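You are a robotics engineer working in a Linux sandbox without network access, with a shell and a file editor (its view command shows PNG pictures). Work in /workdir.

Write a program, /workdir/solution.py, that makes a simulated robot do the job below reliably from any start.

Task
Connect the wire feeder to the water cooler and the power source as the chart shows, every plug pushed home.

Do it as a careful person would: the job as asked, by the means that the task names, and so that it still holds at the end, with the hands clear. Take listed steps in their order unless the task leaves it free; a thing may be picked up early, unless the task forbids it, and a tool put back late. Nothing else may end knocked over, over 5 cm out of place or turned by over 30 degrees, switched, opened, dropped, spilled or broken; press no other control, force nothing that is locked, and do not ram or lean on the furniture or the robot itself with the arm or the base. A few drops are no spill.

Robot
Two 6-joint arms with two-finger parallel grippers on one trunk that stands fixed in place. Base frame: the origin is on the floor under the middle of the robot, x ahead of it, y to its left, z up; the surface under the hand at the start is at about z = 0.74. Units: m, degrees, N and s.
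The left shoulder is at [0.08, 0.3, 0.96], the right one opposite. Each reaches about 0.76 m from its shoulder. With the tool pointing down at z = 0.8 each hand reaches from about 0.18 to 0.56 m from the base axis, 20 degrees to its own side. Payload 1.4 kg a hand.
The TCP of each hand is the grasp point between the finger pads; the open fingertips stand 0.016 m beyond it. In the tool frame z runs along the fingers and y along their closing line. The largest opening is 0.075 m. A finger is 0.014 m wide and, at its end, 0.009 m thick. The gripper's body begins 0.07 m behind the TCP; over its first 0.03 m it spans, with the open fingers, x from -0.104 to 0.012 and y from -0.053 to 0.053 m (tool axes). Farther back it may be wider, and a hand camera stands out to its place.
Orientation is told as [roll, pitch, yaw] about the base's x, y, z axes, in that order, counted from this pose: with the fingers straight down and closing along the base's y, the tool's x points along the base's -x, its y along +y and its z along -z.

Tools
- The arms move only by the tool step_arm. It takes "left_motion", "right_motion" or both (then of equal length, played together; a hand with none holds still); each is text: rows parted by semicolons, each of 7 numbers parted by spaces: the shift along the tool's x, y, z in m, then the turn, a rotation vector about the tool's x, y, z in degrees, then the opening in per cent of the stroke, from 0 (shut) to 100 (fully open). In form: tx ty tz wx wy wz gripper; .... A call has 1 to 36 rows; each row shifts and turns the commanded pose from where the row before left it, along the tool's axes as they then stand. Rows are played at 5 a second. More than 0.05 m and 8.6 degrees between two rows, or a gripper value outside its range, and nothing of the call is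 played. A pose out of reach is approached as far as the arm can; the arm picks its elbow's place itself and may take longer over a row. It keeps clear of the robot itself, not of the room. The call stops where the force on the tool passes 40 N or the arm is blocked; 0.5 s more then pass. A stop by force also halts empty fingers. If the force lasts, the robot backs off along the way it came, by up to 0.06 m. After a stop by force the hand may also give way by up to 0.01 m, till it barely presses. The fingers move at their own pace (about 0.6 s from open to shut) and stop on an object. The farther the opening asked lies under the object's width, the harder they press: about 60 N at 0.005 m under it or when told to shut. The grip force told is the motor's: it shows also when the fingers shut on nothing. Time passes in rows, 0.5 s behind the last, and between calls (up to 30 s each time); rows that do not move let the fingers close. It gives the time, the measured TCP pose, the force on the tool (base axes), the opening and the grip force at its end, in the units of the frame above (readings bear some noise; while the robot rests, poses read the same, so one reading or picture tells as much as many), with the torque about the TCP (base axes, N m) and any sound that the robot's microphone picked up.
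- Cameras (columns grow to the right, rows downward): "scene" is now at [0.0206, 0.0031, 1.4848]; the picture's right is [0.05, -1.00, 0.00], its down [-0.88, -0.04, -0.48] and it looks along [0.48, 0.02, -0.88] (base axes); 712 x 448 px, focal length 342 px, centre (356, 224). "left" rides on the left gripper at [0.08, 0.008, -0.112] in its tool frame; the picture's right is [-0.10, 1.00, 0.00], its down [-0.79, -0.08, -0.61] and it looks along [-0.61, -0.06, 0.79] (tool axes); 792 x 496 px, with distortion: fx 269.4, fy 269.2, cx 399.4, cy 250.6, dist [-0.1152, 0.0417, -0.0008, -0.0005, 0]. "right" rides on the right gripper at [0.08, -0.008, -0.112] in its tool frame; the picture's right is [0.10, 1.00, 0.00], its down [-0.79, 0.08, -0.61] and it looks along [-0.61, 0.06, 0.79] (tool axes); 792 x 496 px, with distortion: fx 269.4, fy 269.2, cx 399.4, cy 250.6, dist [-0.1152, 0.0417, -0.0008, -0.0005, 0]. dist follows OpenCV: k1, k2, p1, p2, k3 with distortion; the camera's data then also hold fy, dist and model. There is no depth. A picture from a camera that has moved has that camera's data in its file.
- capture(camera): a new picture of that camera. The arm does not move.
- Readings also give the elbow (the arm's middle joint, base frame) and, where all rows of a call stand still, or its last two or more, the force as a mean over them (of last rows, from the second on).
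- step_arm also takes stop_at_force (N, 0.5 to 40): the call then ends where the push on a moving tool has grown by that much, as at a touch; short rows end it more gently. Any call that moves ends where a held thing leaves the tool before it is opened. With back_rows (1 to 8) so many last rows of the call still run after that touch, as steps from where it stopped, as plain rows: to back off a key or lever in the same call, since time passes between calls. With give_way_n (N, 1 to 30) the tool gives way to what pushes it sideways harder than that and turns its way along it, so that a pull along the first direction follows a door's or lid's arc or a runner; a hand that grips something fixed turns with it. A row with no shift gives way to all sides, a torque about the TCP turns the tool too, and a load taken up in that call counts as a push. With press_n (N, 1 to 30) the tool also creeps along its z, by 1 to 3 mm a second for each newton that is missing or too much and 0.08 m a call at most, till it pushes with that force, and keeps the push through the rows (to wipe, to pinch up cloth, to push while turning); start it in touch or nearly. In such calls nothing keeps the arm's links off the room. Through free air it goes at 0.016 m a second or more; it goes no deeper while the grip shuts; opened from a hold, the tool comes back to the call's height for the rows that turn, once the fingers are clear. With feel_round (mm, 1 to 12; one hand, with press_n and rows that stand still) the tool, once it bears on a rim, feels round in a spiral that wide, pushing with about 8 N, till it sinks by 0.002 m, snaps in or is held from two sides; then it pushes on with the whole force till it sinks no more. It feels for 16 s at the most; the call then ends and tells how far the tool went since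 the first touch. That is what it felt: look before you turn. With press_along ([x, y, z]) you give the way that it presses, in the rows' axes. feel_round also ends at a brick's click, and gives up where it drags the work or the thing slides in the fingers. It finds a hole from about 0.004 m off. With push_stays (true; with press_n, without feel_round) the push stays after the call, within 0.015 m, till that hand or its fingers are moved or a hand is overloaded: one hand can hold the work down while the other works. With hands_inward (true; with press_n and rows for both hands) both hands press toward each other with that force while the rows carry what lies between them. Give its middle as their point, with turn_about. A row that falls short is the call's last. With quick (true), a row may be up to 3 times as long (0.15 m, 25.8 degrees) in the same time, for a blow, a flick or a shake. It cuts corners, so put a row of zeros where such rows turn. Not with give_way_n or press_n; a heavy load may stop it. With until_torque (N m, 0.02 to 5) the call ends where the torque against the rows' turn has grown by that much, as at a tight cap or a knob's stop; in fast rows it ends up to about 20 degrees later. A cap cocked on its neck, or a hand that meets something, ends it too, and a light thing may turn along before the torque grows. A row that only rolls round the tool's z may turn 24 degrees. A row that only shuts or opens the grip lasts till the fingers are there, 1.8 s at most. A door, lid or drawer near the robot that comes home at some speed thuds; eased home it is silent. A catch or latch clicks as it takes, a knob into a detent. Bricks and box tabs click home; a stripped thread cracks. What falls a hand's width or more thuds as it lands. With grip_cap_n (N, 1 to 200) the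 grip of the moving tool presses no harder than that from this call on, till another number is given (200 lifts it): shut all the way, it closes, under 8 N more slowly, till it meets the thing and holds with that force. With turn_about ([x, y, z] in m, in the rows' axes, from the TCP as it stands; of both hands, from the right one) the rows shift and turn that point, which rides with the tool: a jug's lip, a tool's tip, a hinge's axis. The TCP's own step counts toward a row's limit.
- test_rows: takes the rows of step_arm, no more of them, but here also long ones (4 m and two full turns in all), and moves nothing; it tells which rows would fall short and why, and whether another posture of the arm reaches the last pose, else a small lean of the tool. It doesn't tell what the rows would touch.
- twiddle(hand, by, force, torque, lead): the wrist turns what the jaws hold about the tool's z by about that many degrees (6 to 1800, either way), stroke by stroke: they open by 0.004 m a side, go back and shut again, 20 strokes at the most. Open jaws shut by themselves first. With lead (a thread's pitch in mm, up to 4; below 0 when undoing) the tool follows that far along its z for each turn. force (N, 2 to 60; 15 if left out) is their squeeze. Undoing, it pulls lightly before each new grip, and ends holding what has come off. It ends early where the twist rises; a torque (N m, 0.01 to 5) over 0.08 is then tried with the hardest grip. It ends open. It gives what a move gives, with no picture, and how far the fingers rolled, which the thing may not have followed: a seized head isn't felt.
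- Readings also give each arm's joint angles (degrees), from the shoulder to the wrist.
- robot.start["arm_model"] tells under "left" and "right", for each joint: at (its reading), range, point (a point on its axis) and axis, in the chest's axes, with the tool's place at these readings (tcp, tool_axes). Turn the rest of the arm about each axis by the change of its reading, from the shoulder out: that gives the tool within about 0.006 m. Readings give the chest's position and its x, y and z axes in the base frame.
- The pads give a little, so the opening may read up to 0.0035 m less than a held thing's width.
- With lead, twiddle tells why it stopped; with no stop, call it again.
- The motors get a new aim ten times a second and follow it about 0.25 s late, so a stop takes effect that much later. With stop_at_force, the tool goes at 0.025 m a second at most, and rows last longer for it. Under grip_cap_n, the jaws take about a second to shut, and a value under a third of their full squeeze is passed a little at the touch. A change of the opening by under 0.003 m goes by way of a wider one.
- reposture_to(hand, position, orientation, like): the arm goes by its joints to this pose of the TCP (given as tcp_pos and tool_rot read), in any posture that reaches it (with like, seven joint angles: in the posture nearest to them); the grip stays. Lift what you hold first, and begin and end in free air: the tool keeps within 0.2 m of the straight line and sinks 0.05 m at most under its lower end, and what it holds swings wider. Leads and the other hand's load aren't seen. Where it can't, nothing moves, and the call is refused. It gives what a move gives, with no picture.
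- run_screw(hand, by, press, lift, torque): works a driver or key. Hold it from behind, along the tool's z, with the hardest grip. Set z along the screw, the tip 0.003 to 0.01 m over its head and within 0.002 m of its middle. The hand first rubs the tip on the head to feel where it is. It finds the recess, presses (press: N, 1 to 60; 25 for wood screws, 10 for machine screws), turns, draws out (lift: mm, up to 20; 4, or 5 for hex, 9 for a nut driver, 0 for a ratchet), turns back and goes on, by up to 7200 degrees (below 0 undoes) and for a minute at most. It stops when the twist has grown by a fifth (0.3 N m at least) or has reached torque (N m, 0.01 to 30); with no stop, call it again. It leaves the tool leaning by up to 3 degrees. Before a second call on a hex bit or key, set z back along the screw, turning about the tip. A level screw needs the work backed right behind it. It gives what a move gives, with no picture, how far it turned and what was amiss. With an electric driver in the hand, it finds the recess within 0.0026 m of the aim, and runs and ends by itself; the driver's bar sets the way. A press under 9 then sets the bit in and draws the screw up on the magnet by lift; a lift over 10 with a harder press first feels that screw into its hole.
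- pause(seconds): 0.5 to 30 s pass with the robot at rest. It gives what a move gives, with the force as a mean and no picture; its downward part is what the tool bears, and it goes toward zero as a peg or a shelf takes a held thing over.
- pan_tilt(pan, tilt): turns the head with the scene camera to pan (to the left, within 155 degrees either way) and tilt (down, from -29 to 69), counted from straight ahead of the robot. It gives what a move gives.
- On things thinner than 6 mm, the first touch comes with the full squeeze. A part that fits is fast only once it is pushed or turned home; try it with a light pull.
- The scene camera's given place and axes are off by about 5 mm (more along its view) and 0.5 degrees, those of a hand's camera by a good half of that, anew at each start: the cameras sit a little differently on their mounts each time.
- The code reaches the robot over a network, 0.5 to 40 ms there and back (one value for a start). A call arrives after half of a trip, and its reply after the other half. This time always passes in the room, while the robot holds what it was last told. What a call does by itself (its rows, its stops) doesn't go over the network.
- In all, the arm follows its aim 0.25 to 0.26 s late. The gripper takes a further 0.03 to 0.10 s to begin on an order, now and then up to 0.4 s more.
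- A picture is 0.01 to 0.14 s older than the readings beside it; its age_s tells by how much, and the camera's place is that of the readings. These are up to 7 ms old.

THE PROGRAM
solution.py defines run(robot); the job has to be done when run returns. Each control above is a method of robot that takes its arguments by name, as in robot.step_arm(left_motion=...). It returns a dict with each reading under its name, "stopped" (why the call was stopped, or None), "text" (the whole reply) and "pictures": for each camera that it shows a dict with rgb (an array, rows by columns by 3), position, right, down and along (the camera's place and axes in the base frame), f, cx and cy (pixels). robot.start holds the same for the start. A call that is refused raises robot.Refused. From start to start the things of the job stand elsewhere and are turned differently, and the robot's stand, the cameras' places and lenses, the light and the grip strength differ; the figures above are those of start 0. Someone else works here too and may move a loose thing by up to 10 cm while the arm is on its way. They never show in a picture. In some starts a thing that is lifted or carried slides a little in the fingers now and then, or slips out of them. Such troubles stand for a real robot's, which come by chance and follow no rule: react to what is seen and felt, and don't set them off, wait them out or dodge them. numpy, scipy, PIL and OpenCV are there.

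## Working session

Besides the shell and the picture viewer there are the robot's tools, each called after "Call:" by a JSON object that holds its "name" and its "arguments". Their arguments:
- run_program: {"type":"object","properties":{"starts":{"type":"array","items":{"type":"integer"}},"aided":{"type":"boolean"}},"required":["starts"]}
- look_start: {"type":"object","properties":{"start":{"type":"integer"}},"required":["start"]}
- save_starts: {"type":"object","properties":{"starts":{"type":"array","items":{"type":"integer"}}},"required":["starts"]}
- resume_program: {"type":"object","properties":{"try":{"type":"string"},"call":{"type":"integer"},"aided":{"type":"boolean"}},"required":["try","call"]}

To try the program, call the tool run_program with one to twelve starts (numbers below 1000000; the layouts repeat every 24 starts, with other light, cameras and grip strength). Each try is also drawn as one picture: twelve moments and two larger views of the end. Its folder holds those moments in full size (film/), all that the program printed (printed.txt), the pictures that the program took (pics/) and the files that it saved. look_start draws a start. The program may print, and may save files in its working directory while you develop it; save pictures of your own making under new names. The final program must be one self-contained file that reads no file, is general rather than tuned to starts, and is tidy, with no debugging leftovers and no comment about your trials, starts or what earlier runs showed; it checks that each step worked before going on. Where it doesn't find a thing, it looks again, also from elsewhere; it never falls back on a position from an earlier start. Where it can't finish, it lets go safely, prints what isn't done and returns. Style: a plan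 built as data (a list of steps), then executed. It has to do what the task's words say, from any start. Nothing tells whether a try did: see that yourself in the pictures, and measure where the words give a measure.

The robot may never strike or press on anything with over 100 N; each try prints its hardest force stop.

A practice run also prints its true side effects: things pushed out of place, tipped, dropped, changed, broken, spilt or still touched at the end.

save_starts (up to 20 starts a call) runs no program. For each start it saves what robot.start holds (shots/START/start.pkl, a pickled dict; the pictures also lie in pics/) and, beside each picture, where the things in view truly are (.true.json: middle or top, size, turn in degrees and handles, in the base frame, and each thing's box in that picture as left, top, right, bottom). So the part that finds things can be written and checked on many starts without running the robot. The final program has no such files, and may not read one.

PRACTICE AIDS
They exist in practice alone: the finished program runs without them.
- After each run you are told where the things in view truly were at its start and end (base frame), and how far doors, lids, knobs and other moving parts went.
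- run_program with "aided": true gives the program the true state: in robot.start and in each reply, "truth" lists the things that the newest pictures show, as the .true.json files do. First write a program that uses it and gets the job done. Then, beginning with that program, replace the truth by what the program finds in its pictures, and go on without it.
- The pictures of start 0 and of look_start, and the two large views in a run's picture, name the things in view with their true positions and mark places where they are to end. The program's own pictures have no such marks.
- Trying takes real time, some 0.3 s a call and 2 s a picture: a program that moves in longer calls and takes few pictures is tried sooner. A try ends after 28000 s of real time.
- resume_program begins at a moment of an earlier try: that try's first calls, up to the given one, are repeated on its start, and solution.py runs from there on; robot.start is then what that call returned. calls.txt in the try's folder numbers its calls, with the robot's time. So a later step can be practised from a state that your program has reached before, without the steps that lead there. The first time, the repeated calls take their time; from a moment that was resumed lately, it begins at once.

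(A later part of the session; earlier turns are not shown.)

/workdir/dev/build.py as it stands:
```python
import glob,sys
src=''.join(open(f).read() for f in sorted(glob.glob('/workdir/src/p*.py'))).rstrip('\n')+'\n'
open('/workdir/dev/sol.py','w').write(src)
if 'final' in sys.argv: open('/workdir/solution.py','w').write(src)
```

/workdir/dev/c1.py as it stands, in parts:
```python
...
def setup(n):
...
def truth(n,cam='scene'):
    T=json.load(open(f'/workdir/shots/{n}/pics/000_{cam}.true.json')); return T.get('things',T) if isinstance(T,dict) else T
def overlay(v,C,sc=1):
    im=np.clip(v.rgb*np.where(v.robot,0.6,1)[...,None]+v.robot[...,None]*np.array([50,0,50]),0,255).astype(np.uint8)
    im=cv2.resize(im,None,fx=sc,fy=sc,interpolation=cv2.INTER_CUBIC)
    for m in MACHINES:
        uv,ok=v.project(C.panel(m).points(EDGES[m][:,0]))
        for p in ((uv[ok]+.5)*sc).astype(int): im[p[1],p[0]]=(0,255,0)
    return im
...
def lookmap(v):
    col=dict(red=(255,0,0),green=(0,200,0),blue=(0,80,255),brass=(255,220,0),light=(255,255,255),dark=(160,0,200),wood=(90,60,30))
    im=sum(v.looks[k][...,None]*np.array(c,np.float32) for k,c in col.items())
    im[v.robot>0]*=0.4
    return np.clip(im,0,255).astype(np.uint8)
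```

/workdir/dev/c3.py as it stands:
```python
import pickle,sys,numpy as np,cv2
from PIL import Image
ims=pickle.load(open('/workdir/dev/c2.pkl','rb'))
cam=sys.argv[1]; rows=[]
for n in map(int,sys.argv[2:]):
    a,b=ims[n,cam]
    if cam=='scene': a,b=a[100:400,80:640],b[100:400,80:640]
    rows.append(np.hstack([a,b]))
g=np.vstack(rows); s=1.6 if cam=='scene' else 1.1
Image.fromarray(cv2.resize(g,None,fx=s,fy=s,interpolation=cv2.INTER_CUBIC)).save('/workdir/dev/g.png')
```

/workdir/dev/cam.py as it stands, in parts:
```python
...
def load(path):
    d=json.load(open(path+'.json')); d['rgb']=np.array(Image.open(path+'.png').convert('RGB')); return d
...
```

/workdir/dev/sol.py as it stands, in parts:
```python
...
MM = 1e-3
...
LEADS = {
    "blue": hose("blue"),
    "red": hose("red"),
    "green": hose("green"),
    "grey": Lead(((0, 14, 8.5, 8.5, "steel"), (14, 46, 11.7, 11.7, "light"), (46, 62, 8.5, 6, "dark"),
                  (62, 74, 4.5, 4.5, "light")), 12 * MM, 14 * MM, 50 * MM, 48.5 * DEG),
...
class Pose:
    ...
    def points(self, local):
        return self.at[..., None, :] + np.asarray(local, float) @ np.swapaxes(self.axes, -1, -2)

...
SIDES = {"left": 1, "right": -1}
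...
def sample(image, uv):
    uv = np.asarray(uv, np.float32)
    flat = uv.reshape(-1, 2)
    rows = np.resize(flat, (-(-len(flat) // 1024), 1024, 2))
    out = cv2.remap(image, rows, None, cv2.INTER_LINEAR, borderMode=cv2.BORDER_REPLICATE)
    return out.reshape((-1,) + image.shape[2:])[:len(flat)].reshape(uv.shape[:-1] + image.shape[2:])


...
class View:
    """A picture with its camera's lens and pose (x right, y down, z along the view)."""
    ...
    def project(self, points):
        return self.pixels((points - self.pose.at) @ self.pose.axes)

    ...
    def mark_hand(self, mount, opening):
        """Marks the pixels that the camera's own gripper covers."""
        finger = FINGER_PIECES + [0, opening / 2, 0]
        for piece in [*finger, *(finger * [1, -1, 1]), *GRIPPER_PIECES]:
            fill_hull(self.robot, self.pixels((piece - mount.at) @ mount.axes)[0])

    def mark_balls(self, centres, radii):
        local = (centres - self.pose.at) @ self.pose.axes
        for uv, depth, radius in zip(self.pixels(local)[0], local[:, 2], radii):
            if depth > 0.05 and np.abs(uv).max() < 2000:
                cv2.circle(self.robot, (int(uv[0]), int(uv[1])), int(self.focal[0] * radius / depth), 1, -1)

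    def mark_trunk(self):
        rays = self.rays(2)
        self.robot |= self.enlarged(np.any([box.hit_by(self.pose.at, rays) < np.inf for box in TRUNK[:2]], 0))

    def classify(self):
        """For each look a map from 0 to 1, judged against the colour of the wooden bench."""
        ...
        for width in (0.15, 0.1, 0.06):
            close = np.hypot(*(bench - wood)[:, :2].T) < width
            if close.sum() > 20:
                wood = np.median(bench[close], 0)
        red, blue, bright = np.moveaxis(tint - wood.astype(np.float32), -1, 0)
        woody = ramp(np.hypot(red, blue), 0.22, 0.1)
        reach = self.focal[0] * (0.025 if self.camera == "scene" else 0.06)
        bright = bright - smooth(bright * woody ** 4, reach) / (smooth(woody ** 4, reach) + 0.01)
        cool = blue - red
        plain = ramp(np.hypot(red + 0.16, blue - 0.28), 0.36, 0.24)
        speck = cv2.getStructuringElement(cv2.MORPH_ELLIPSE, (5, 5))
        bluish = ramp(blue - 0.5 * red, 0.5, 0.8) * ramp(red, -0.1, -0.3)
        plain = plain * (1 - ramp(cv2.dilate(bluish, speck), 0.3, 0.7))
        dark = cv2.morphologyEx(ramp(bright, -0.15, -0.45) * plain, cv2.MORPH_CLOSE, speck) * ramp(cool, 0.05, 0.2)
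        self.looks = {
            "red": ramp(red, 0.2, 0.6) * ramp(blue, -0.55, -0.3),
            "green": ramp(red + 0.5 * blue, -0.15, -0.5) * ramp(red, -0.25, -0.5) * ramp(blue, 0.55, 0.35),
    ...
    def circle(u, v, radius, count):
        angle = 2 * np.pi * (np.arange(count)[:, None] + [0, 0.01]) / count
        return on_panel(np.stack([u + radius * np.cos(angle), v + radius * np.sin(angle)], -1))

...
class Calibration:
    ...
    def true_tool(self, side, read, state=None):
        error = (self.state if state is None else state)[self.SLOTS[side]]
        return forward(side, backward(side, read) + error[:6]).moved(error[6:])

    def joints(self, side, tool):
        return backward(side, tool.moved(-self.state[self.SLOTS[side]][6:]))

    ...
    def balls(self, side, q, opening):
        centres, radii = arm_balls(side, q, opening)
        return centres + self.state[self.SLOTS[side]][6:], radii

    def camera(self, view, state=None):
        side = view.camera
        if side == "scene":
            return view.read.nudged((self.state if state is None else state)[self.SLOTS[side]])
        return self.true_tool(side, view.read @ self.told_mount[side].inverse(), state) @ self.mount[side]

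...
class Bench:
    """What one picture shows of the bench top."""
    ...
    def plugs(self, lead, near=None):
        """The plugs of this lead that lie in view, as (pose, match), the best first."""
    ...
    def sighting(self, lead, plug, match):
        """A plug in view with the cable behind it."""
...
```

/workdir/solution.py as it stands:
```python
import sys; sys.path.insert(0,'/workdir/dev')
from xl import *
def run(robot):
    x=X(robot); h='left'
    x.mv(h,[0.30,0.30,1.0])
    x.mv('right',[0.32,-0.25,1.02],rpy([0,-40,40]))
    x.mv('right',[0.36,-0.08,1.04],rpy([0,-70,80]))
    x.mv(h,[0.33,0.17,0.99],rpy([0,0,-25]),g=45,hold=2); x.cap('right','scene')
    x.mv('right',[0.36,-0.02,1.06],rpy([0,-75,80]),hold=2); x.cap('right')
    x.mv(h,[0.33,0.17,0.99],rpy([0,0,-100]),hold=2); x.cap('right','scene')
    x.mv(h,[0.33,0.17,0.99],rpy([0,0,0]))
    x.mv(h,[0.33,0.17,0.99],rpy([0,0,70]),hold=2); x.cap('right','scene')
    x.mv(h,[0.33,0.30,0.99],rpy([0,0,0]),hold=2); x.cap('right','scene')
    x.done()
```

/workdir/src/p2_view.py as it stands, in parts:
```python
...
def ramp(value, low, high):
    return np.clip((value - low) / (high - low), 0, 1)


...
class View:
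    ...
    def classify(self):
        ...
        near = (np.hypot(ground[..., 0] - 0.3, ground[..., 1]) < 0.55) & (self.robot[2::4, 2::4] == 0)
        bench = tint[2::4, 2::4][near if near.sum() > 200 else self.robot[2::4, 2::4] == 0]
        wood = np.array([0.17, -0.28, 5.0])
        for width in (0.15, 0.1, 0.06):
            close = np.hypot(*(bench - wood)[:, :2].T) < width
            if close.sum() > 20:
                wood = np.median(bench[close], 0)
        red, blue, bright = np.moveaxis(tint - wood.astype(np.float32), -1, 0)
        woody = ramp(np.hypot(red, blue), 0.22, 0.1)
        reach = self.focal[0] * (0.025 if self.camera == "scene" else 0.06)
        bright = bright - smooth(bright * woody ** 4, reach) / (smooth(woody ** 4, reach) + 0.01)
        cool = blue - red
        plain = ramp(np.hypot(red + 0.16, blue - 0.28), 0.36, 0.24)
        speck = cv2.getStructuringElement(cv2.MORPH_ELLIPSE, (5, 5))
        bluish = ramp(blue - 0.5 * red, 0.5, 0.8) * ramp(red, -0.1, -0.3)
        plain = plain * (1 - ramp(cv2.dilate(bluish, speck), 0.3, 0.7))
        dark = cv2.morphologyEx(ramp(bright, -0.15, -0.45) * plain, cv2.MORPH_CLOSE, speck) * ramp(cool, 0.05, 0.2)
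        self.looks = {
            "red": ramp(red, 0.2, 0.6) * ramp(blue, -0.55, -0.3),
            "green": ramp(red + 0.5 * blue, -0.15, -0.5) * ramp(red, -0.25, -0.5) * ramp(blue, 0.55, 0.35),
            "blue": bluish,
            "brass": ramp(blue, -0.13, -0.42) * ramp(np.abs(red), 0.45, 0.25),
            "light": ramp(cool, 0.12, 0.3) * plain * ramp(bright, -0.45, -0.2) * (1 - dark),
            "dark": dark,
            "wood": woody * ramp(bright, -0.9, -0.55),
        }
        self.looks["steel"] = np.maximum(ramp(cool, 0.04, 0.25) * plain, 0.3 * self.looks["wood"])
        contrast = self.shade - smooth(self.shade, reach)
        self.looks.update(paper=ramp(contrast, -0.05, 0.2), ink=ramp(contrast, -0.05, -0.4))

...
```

View /workdir/dev/g.png

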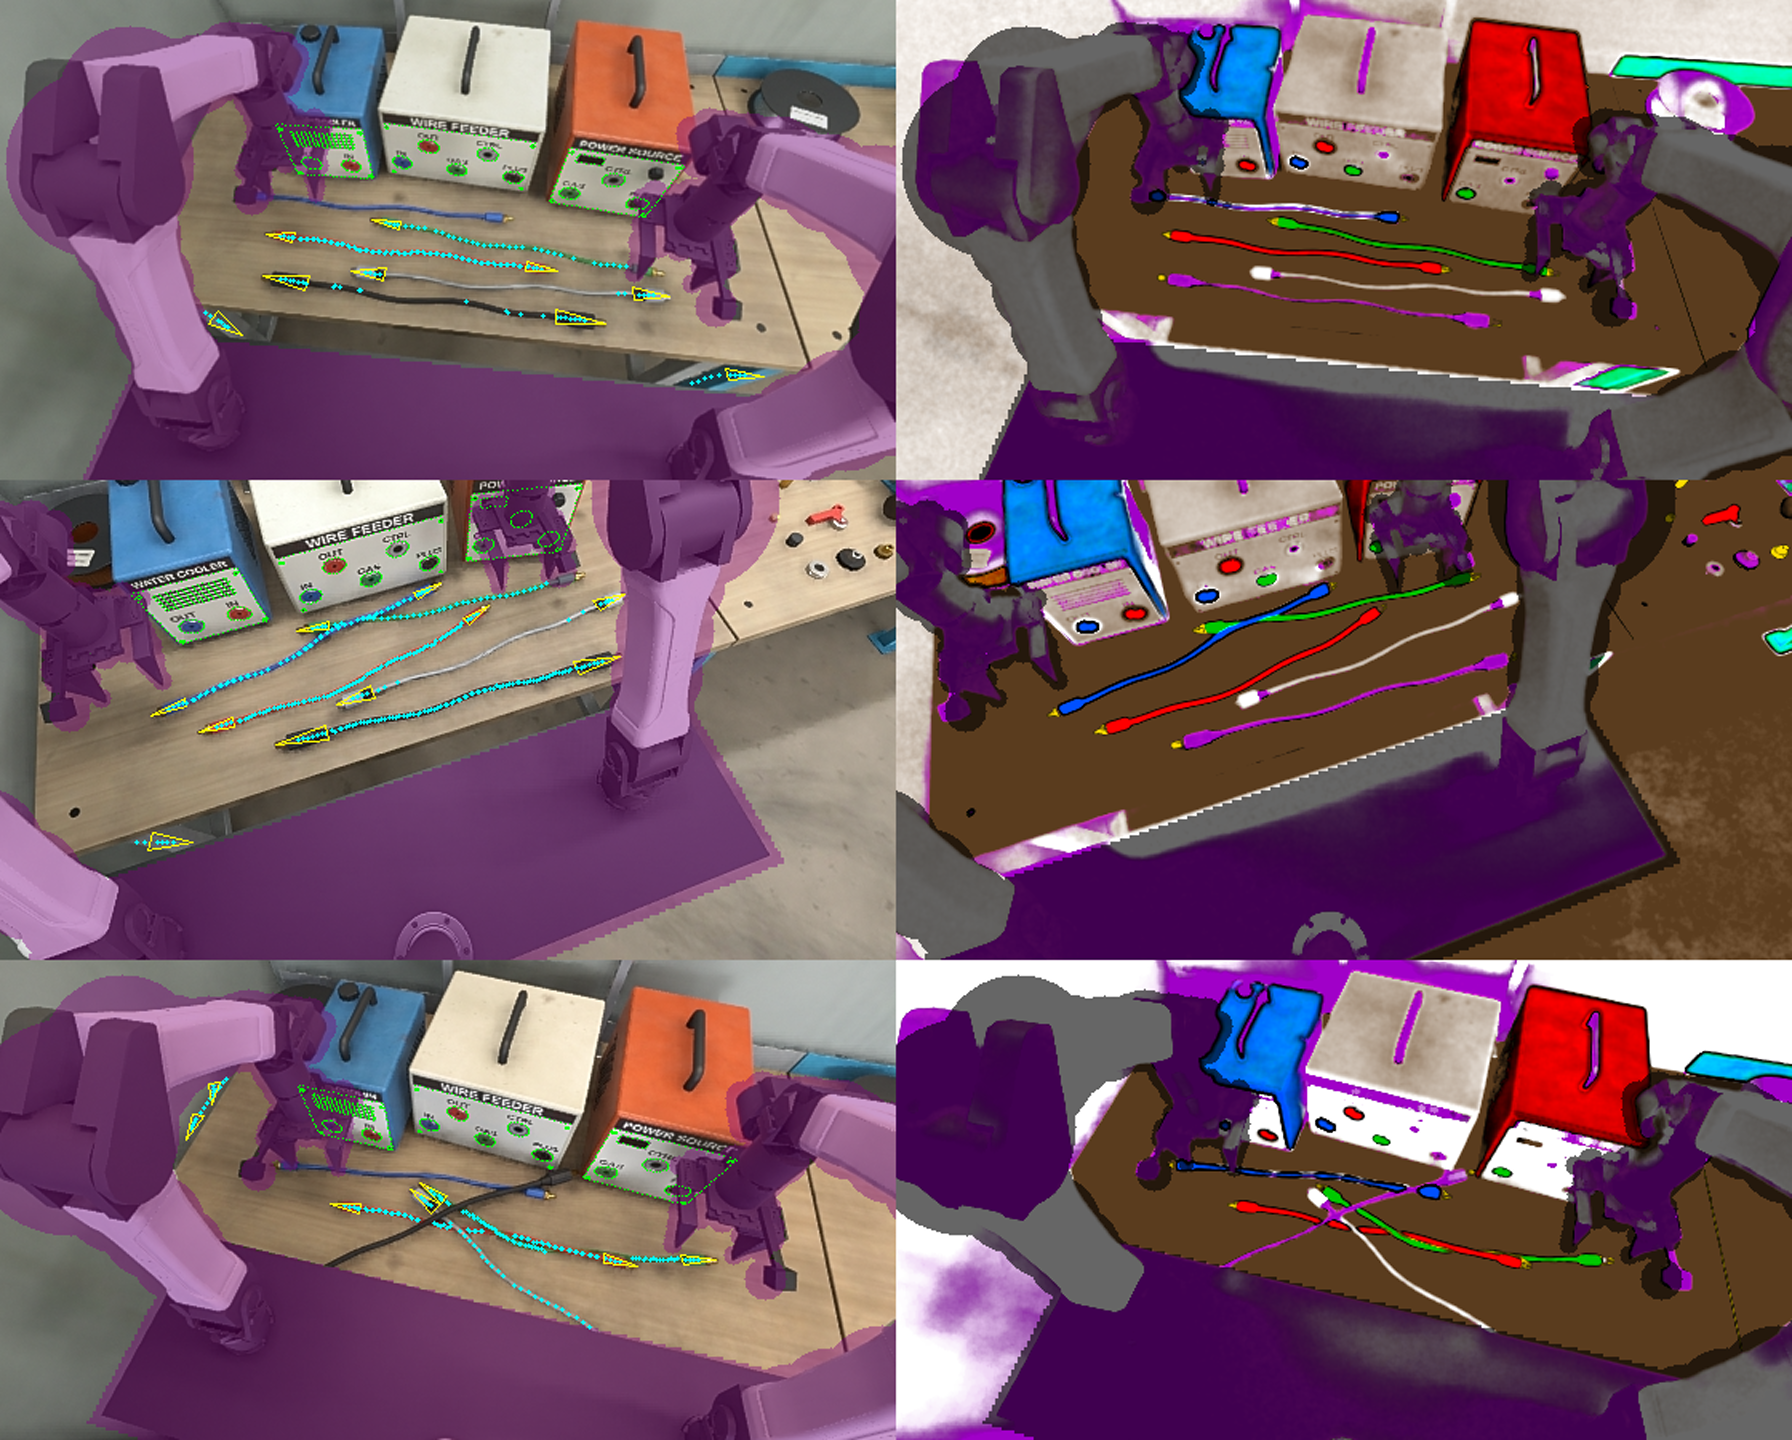

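```bash
cd /workdir; cat > dev/c4.py <<'E'
import sys; sys.path.insert(0,'/workdir/dev')
from c1 import *
import os
def views():
    if os.path.exists('/workdir/dev/views.pkl'): return pickle.load(open('/workdir/dev/views.pkl','rb'))
    _,out=pickle.load(open('/workdir/dev/c1.pkl','rb')); R={}
    for n in range(24):
        s,T,V,C,_,_=setup(n); C=out[n]
        for k,v in V.items():
            v.pose=C.camera(v); v.robot[:]=0; v.mark_trunk()
            if k!='scene': v.mark_hand(C.mount[k],0.075)
            for h in SIDES:
                if h!=k: c,r=C.balls(h,C.joints(h,C.true_tool(h,T[h])),0.075); v.mark_balls(c,r+0.008)
            R[n,k]=(v.pose,v.robot,C)
    pickle.dump(R,open('/workdir/dev/views.pkl','wb')); return R
def view(n,k,R):
    s=pickle.load(open(f'/workdir/shots/{n}/start.pkl','rb')); v=View(k,s['pictures'][k]); v.pose,v.robot,C=R[n,k]; v.classify(); return v,C
if __name__=='__main__':
    R=views(); D={}
    for (n,k) in R:
        if k!=sys.argv[1]: continue
        v,C=view(n,k,R); B=Bench(v,C); allT=[x for cam in('scene','left','right') for x in truth(n,cam)]
        for col,lead in LEADS.items():
            tp=[np.array(x['centre']) for x in allT if x['name']==col+' plug']
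            for p,m in B.plugs(lead):
                c=p.at-p.ahead*lead.length/2; d=min([np.linalg.norm((c-x)[:2]) for x in tp]+[9])
                if d<0.02 and m>0.15:
                    S=B.sighting(lead,p,m); pts=S.spine.at[S.behind>lead.length][:12]
                    uv,ok=v.project(pts); ok&=~(sample(B.hidden.astype(np.uint8),uv)>0)
                    if ok.sum()>5: D.setdefault((col,'cable'),[]).append(np.median(sample(v.tint,uv[ok]),0))
                    for a,b,r1,r2,look in lead.parts[:-1]:
                        uv,ok=v.project(p.points([(-x*MM,0,0) for x in np.linspace(a+3,b-3,5)]))
                        D.setdefault((col,f'{look}{a}'),[]).append(np.median(sample(v.tint,uv),0))
    for key,x in sorted(D.items()):
        x=np.array(x); print(key,len(x),*(np.round(np.percentile(x[:,i],[5,50,95]),2) for i in range(3)))
E
sed -i 's/^        cool = blue - red$/        cool = blue - red; self.tint = np.dstack([red, blue, bright])/' dev/sol.py
python3 -c "
import sys; sys.path.insert(0,'dev'); import c4; c4.views()"; (python3 dev/c4.py scene > dev/a.txt & python3 dev/c4.py right > dev/b.txt; wait); cat dev/a.txt; echo; cat dev/b.txt
```

```text
('black', 'brass0') 44 [-0.09  0.    0.09] [-0.47 -0.18 -0.03] [-0.53 -0.04  0.47]
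('black', 'cable') 44 [-0.11 -0.09 -0.06] [0.12 0.17 0.2 ] [-0.73 -0.66 -0.52]
('black', 'dark20') 44 [-0.13 -0.12 -0.1 ] [0.18 0.19 0.21] [-0.55 -0.38 -0.22]
('black', 'dark64') 44 [-0.13 -0.11 -0.09] [0.15 0.18 0.2 ] [-0.71 -0.63 -0.49]
('blue', 'blue23') 35 [-0.58 -0.5  -0.43] [0.61 0.69 0.73] [-0.18 -0.03  0.22]
('blue', 'brass0') 35 [-0.08  0.03  0.11] [-0.44 -0.26  0.04] [-0.47 -0.14  0.43]
('blue', 'brass14') 35 [-0.16 -0.05  0.02] [-0.2   0.1   0.35] [-0.24  0.01  0.36]
('blue', 'cable') 33 [-0.47 -0.39 -0.29] [0.55 0.61 0.66] [-0.4  -0.28 -0.05]
('green', 'brass0') 41 [-0.12  0.06  0.11] [-0.4  -0.33 -0.04] [-0.54 -0.14  0.41]
('green', 'brass14') 41 [-0.6  -0.22 -0.02] [-0.46 -0.36 -0.2 ] [-0.16  0.09  0.45]
('green', 'cable') 41 [-0.68 -0.6  -0.45] [-0.29 -0.25 -0.19] [-0.12 -0.01  0.25]
('green', 'green23') 41 [-0.84 -0.76 -0.69] [-0.32 -0.29 -0.22] [0.12 0.22 0.46]
('grey', 'cable') 46 [-0.12 -0.11 -0.09] [0.14 0.17 0.2 ] [0.1  0.19 0.49]
('grey', 'dark46') 46 [-0.13 -0.11 -0.09] [0.15 0.17 0.21] [-0.74 -0.66 -0.39]
('grey', 'light14') 46 [-0.14 -0.13 -0.12] [0.18 0.2  0.23] [0.24 0.35 0.64]
('grey', 'steel0') 46 [-0.14 -0.1  -0.07] [0.11 0.16 0.21] [-0.07  0.29  0.57]
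('red', 'brass0') 47 [-0.04  0.05  0.11] [-0.45 -0.27 -0.12] [-0.64 -0.11  0.39]
('red', 'brass14') 47 [0.09 0.28 0.53] [-0.36 -0.26 -0.03] [-0.51 -0.14  0.3 ]
('red', 'cable') 47 [0.58 0.68 0.77] [-0.    0.03  0.07] [-0.67 -0.57 -0.39]
('red', 'red23') 47 [0.68 0.79 0.91] [0.05 0.09 0.13] [-0.65 -0.44 -0.2 ]

('black', 'brass0') 13 [-0.09 -0.05  0.07] [-0.46 -0.18 -0.06] [0.18 0.37 0.58]
('black', 'cable') 12 [-0.13 -0.12 -0.12] [0.2  0.21 0.21] [-0.71 -0.68 -0.6 ]
('black', 'dark20') 13 [-0.13 -0.12 -0.1 ] [0.17 0.19 0.2 ] [-0.43 -0.39 -0.32]
('black', 'dark64') 13 [-0.13 -0.12 -0.09] [0.15 0.18 0.19] [-0.83 -0.71 -0.59]
('blue', 'blue23') 22 [-0.65 -0.61 -0.5 ] [0.63 0.73 0.76] [-0.14 -0.06  0.14]
('blue', 'brass0') 22 [-0.1   0.01  0.08] [-0.42 -0.26  0.15] [-0.5   0.11  0.42]
('blue', 'brass14') 22 [-0.63  0.13  0.18] [-0.77 -0.62  0.7 ] [-0.74 -0.37  0.28]
('blue', 'cable') 20 [-0.64 -0.61 -0.53] [0.69 0.72 0.76] [-0.39 -0.21 -0.06]
('green', 'brass0') 40 [-0.42 -0.02  0.09] [-0.43 -0.31 -0.18] [-0.34  0.21  0.46]
('green', 'brass14') 40 [-1.   -0.68  0.08] [-0.47 -0.39 -0.22] [-0.21  0.17  0.39]
('green', 'cable') 40 [-0.95 -0.89 -0.85] [-0.38 -0.35 -0.3 ] [0.01 0.12 0.35]
('green', 'green23') 40 [-0.99 -0.85 -0.72] [-0.41 -0.32 -0.24] [0.09 0.25 0.44]
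('grey', 'cable') 28 [-0.14 -0.13 -0.12] [0.18 0.19 0.21] [0.18 0.26 0.52]
('grey', 'dark46') 29 [-0.14 -0.12 -0.1 ] [0.16 0.18 0.19] [-0.78 -0.62 -0.3 ]
('grey', 'light14') 29 [-0.14 -0.13 -0.12] [0.18 0.2  0.21] [-0.6   0.34  0.48]
('grey', 'steel0') 29 [-0.14 -0.13 -0.11] [0.16 0.19 0.21] [-0.19  0.44  0.62]
('red', 'brass0') 26 [-0.02  0.03  0.71] [-0.47 -0.29 -0.03] [-0.32  0.28  0.59]
('red', 'brass14') 26 [-0.04  0.12  0.89] [-0.81 -0.43  0.06] [-0.64 -0.23  0.57]
('red', 'cable') 25 [0.86 0.94 0.96] [0.03 0.05 0.07] [-0.73 -0.61 -0.47]
('red', 'red23') 26 [0.75 0.87 0.92] [0.04 0.06 0.09] [-0.62 -0.47 -0.1 ]
```

```bash
cd /workdir; python3 - <<'E'
p='src/p2_view.py'; s=open(p).read()
old=s[s.index('        cool = blue - red\n'):s.index('        contrast = self.shade')]
new='''        speck = cv2.getStructuringElement(cv2.MORPH_ELLIPSE, (5, 5))
        bluish = ramp(blue - 0.5 * red, 0.38, 0.72) * ramp(red, -0.1, -0.25)
        neutral = (ramp(blue - red, 0.07, 0.22) * ramp(np.hypot(red + 0.12, blue - 0.19), 0.28, 0.18)
                   * ramp(cv2.dilate(bluish, speck), 0.7, 0.3))
        dark = cv2.morphologyEx(ramp(bright, -0.05, -0.3) * neutral, cv2.MORPH_CLOSE, speck)
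        self.looks = {
            "red": ramp(red, 0.2, 0.6) * ramp(blue, -0.45, -0.2),
            "green": ramp(red + 0.5 * blue, -0.2, -0.55) * ramp(red, -0.2, -0.45) * ramp(blue, 0.2, 0.0),
            "blue": bluish,
            "brass": ramp(blue, -0.08, -0.3) * ramp(np.abs(red), 0.45, 0.25),
            "light": neutral * (1 - dark),
            "dark": neutral * dark,
            "steel": neutral,
            "wood": woody * ramp(bright, -0.9, -0.55),
        }
'''
s=s.replace(old,new).replace('woody = ramp(np.hypot(red, blue), 0.22, 0.1)','woody = ramp(np.hypot(red, blue), 0.17, 0.08)')
open(p,'w').write(s)
E
cat > dev/c2.py <<'E'
import sys; sys.path.insert(0,'/workdir/dev')
from c4 import *
def draw_plug(im,v,lead,plug,c,sc=1):
    uv,_=v.project(plug.points([(0,0,0),(-lead.length,lead.radius,0),(-lead.length,-lead.radius,0)]))
    cv2.polylines(im,[np.rint((uv+.5)*sc-.5).astype(np.int32)],True,c,1)
if __name__=='__main__':
    R=views(); cams=sys.argv[1].split(','); ims={}; rec=[]
    for n in range(24):
        for k in cams:
            v,C=view(n,k,R); B=Bench(v,C); im=overlay(v,C)
            allT=[x for cam in('scene','left','right') for x in truth(n,cam)]
            for col,lead in LEADS.items():
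                tp=[np.array(x['centre']) for x in allT if x['name']==col+' plug']
                for p,m in B.plugs(lead):
                    c=p.at-p.ahead*lead.length/2; d=min([np.linalg.norm((c-x)[:2]) for x in tp]+[9])
                    S=B.sighting(lead,p,m); sh=S.shown[S.behind>lead.length]
                    rec.append((n,k,col,d,m,sh[:8].sum(),sh.sum()))
                    if m>0.25:
                        for u in v.project(S.spine.at[S.shown])[0]: cv2.circle(im,tuple(int(round(a)) for a in u),1,(0,255,255),-1)
                        draw_plug(im,v,lead,p,(255,255,0))
            ims[n,k]=(im,lookmap(v))
    pickle.dump(ims,open(f'/workdir/dev/c2{cams[0][0]}.pkl','wb'))
    for col in LEADS:
        t=np.array([r[4:] for r in rec if r[2]==col and r[3]<0.025]); print(col,len(t),'match',np.round(np.percentile(t[:,0],[0,10,50,100]),2),'cable',np.percentile(t[:,2],[0,10,50]))
    print('weak',[(r[0],r[1][0],r[2],round(r[4],2),int(r[5]),int(r[6])) for r in rec if r[3]<0.025 and (r[4]<0.3 or r[6]<10)])
    print('false',[(r[0],r[1][0],r[2],round(r[4],2),int(r[5]),int(r[6])) for r in rec if r[3]>=0.025 and r[4]>0.2 and r[6]>=6])
E
python3 dev/build.py; (python3 dev/c2.py scene > dev/a.txt 2>&1 & python3 dev/c2.py left > dev/b.txt 2>&1; wait); cat dev/a.txt; echo; cat dev/b.txt
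```

```text
blue 38 match [0.23 0.3  0.53 0.68] cable [ 2.  24.1 34. ]
red 47 match [0.46 0.56 0.68 0.78] cable [29. 33. 37.]
green 42 match [0.18 0.38 0.71 0.9 ] cable [23.  30.1 34. ]
grey 46 match [0.4  0.46 0.53 0.83] cable [25.  32.5 36.5]
black 44 match [0.11 0.39 0.49 0.78] cable [ 1. 18. 37.]
weak [(10, 's', 'blue', 0.23, 8, 37), (10, 's', 'green', 0.21, 6, 31), (12, 's', 'blue', 0.29, 0, 26), (13, 's', 'blue', 0.23, 1, 2), (13, 's', 'black', 0.16, 0, 1), (13, 's', 'black', 0.11, 0, 1), (14, 's', 'blue', 0.23, 8, 37), (20, 's', 'green', 0.18, 3, 32), (20, 's', 'black', 0.44, 1, 1), (20, 's', 'black', 0.4, 3, 3), (23, 's', 'green', 0.18, 3, 32)]
false [(0, 's', 'black', 0.24, 8, 10), (0, 's', 'black', 0.22, 8, 18), (1, 's', 'black', 0.41, 8, 37), (2, 's', 'grey', 0.51, 0, 10), (4, 's', 'grey', 0.44, 7, 16), (5, 's', 'grey', 0.23, 2, 7), (6, 's', 'black', 0.81, 4, 8), (7, 's', 'grey', 0.44, 8, 37), (7, 's', 'black', 0.38, 4, 7), (8, 's', 'grey', 0.51, 3, 14), (9, 's', 'black', 0.24, 6, 17), (10, 's', 'black', 0.44, 5, 6), (12, 's', 'blue', 0.21, 8, 8), (12, 's', 'black', 0.57, 5, 7), (12, 's', 'black', 0.53, 5, 8), (16, 's', 'grey', 0.48, 1, 12), (16, 's', 'black', 0.33, 7, 7), (18, 's', 'blue', 0.21, 8, 28), (18, 's', 'grey', 0.35, 6, 7), (19, 's', 'grey', 0.48, 8, 10), (23, 's', 'green', 0.21, 8, 31), (23, 's', 'grey', 0.28, 7, 14), (23, 's', 'black', 0.5, 8, 37)]

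blue 43 match [0.1  0.5  0.62 0.85] cable [12.  23.4 33. ]
red 31 match [0.27 0.44 0.77 0.89] cable [14. 22. 36.]
green 25 match [0.27 0.65 0.77 0.86] cable [ 0.  13.4 23. ]
grey 23 match [0.18 0.35 0.53 0.74] cable [ 2.  4. 14.]
black 19 match [0.13 0.33 0.68 0.87] cable [ 3.   4.8 14. ]
weak [(2, 'l', 'green', 0.67, 0, 0), (3, 'l', 'red', 0.27, 6, 22), (3, 'l', 'black', 0.67, 7, 7), (4, 'l', 'grey', 0.38, 3, 3), (4, 'l', 'black', 0.53, 5, 5), (5, 'l', 'grey', 0.35, 7, 8), (6, 'l', 'red', 0.28, 7, 36), (6, 'l', 'green', 0.27, 5, 27), (11, 'l', 'grey', 0.45, 7, 9), (11, 'l', 'black', 0.3, 4, 4), (12, 'l', 'green', 0.72, 1, 1), (12, 'l', 'grey', 0.18, 8, 33), (15, 'l', 'black', 0.51, 3, 3), (16, 'l', 'grey', 0.34, 3, 3), (21, 'l', 'grey', 0.61, 2, 2), (22, 'l', 'blue', 0.1, 7, 36), (23, 'l', 'grey', 0.6, 7, 8), (23, 'l', 'black', 0.13, 8, 14)]
false [(0, 'l', 'black', 0.45, 8, 19), (1, 'l', 'grey', 0.43, 7, 15), (6, 'l', 'black', 0.35, 8, 19), (6, 'l', 'black', 0.23, 7, 11), (8, 'l', 'black', 0.4, 8, 18), (8, 'l', 'black', 0.26, 8, 11), (8, 'l', 'black', 0.21, 8, 14), (10, 'l', 'black', 0.45, 8, 18), (10, 'l', 'black', 0.27, 8, 17), (12, 'l', 'black', 0.48, 5, 8), (13, 'l', 'black', 0.24, 8, 24), (14, 'l', 'black', 0.31, 8, 22), (14, 'l', 'black', 0.27, 7, 14), (16, 'l', 'black', 0.28, 8, 20), (17, 'l', 'black', 0.2, 8, 10), (18, 'l', 'blue', 0.24, 2, 22), (19, 'l', 'blue', 0.23, 7, 11), (23, 'l', 'grey', 0.26, 2, 12)]
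```

```bash
cd /workdir; sed -i "s#ims=pickle.load(open('/workdir/dev/c2.pkl','rb'))#ims=pickle.load(open(f'/workdir/dev/c2{sys.argv[1][0]}.pkl','rb'))#" dev/c3.py; python3 dev/c3.py left 8 14; cp dev/g.png dev/g2.png; python3 dev/c3.py scene 1 23
```

```text
(no output)
```

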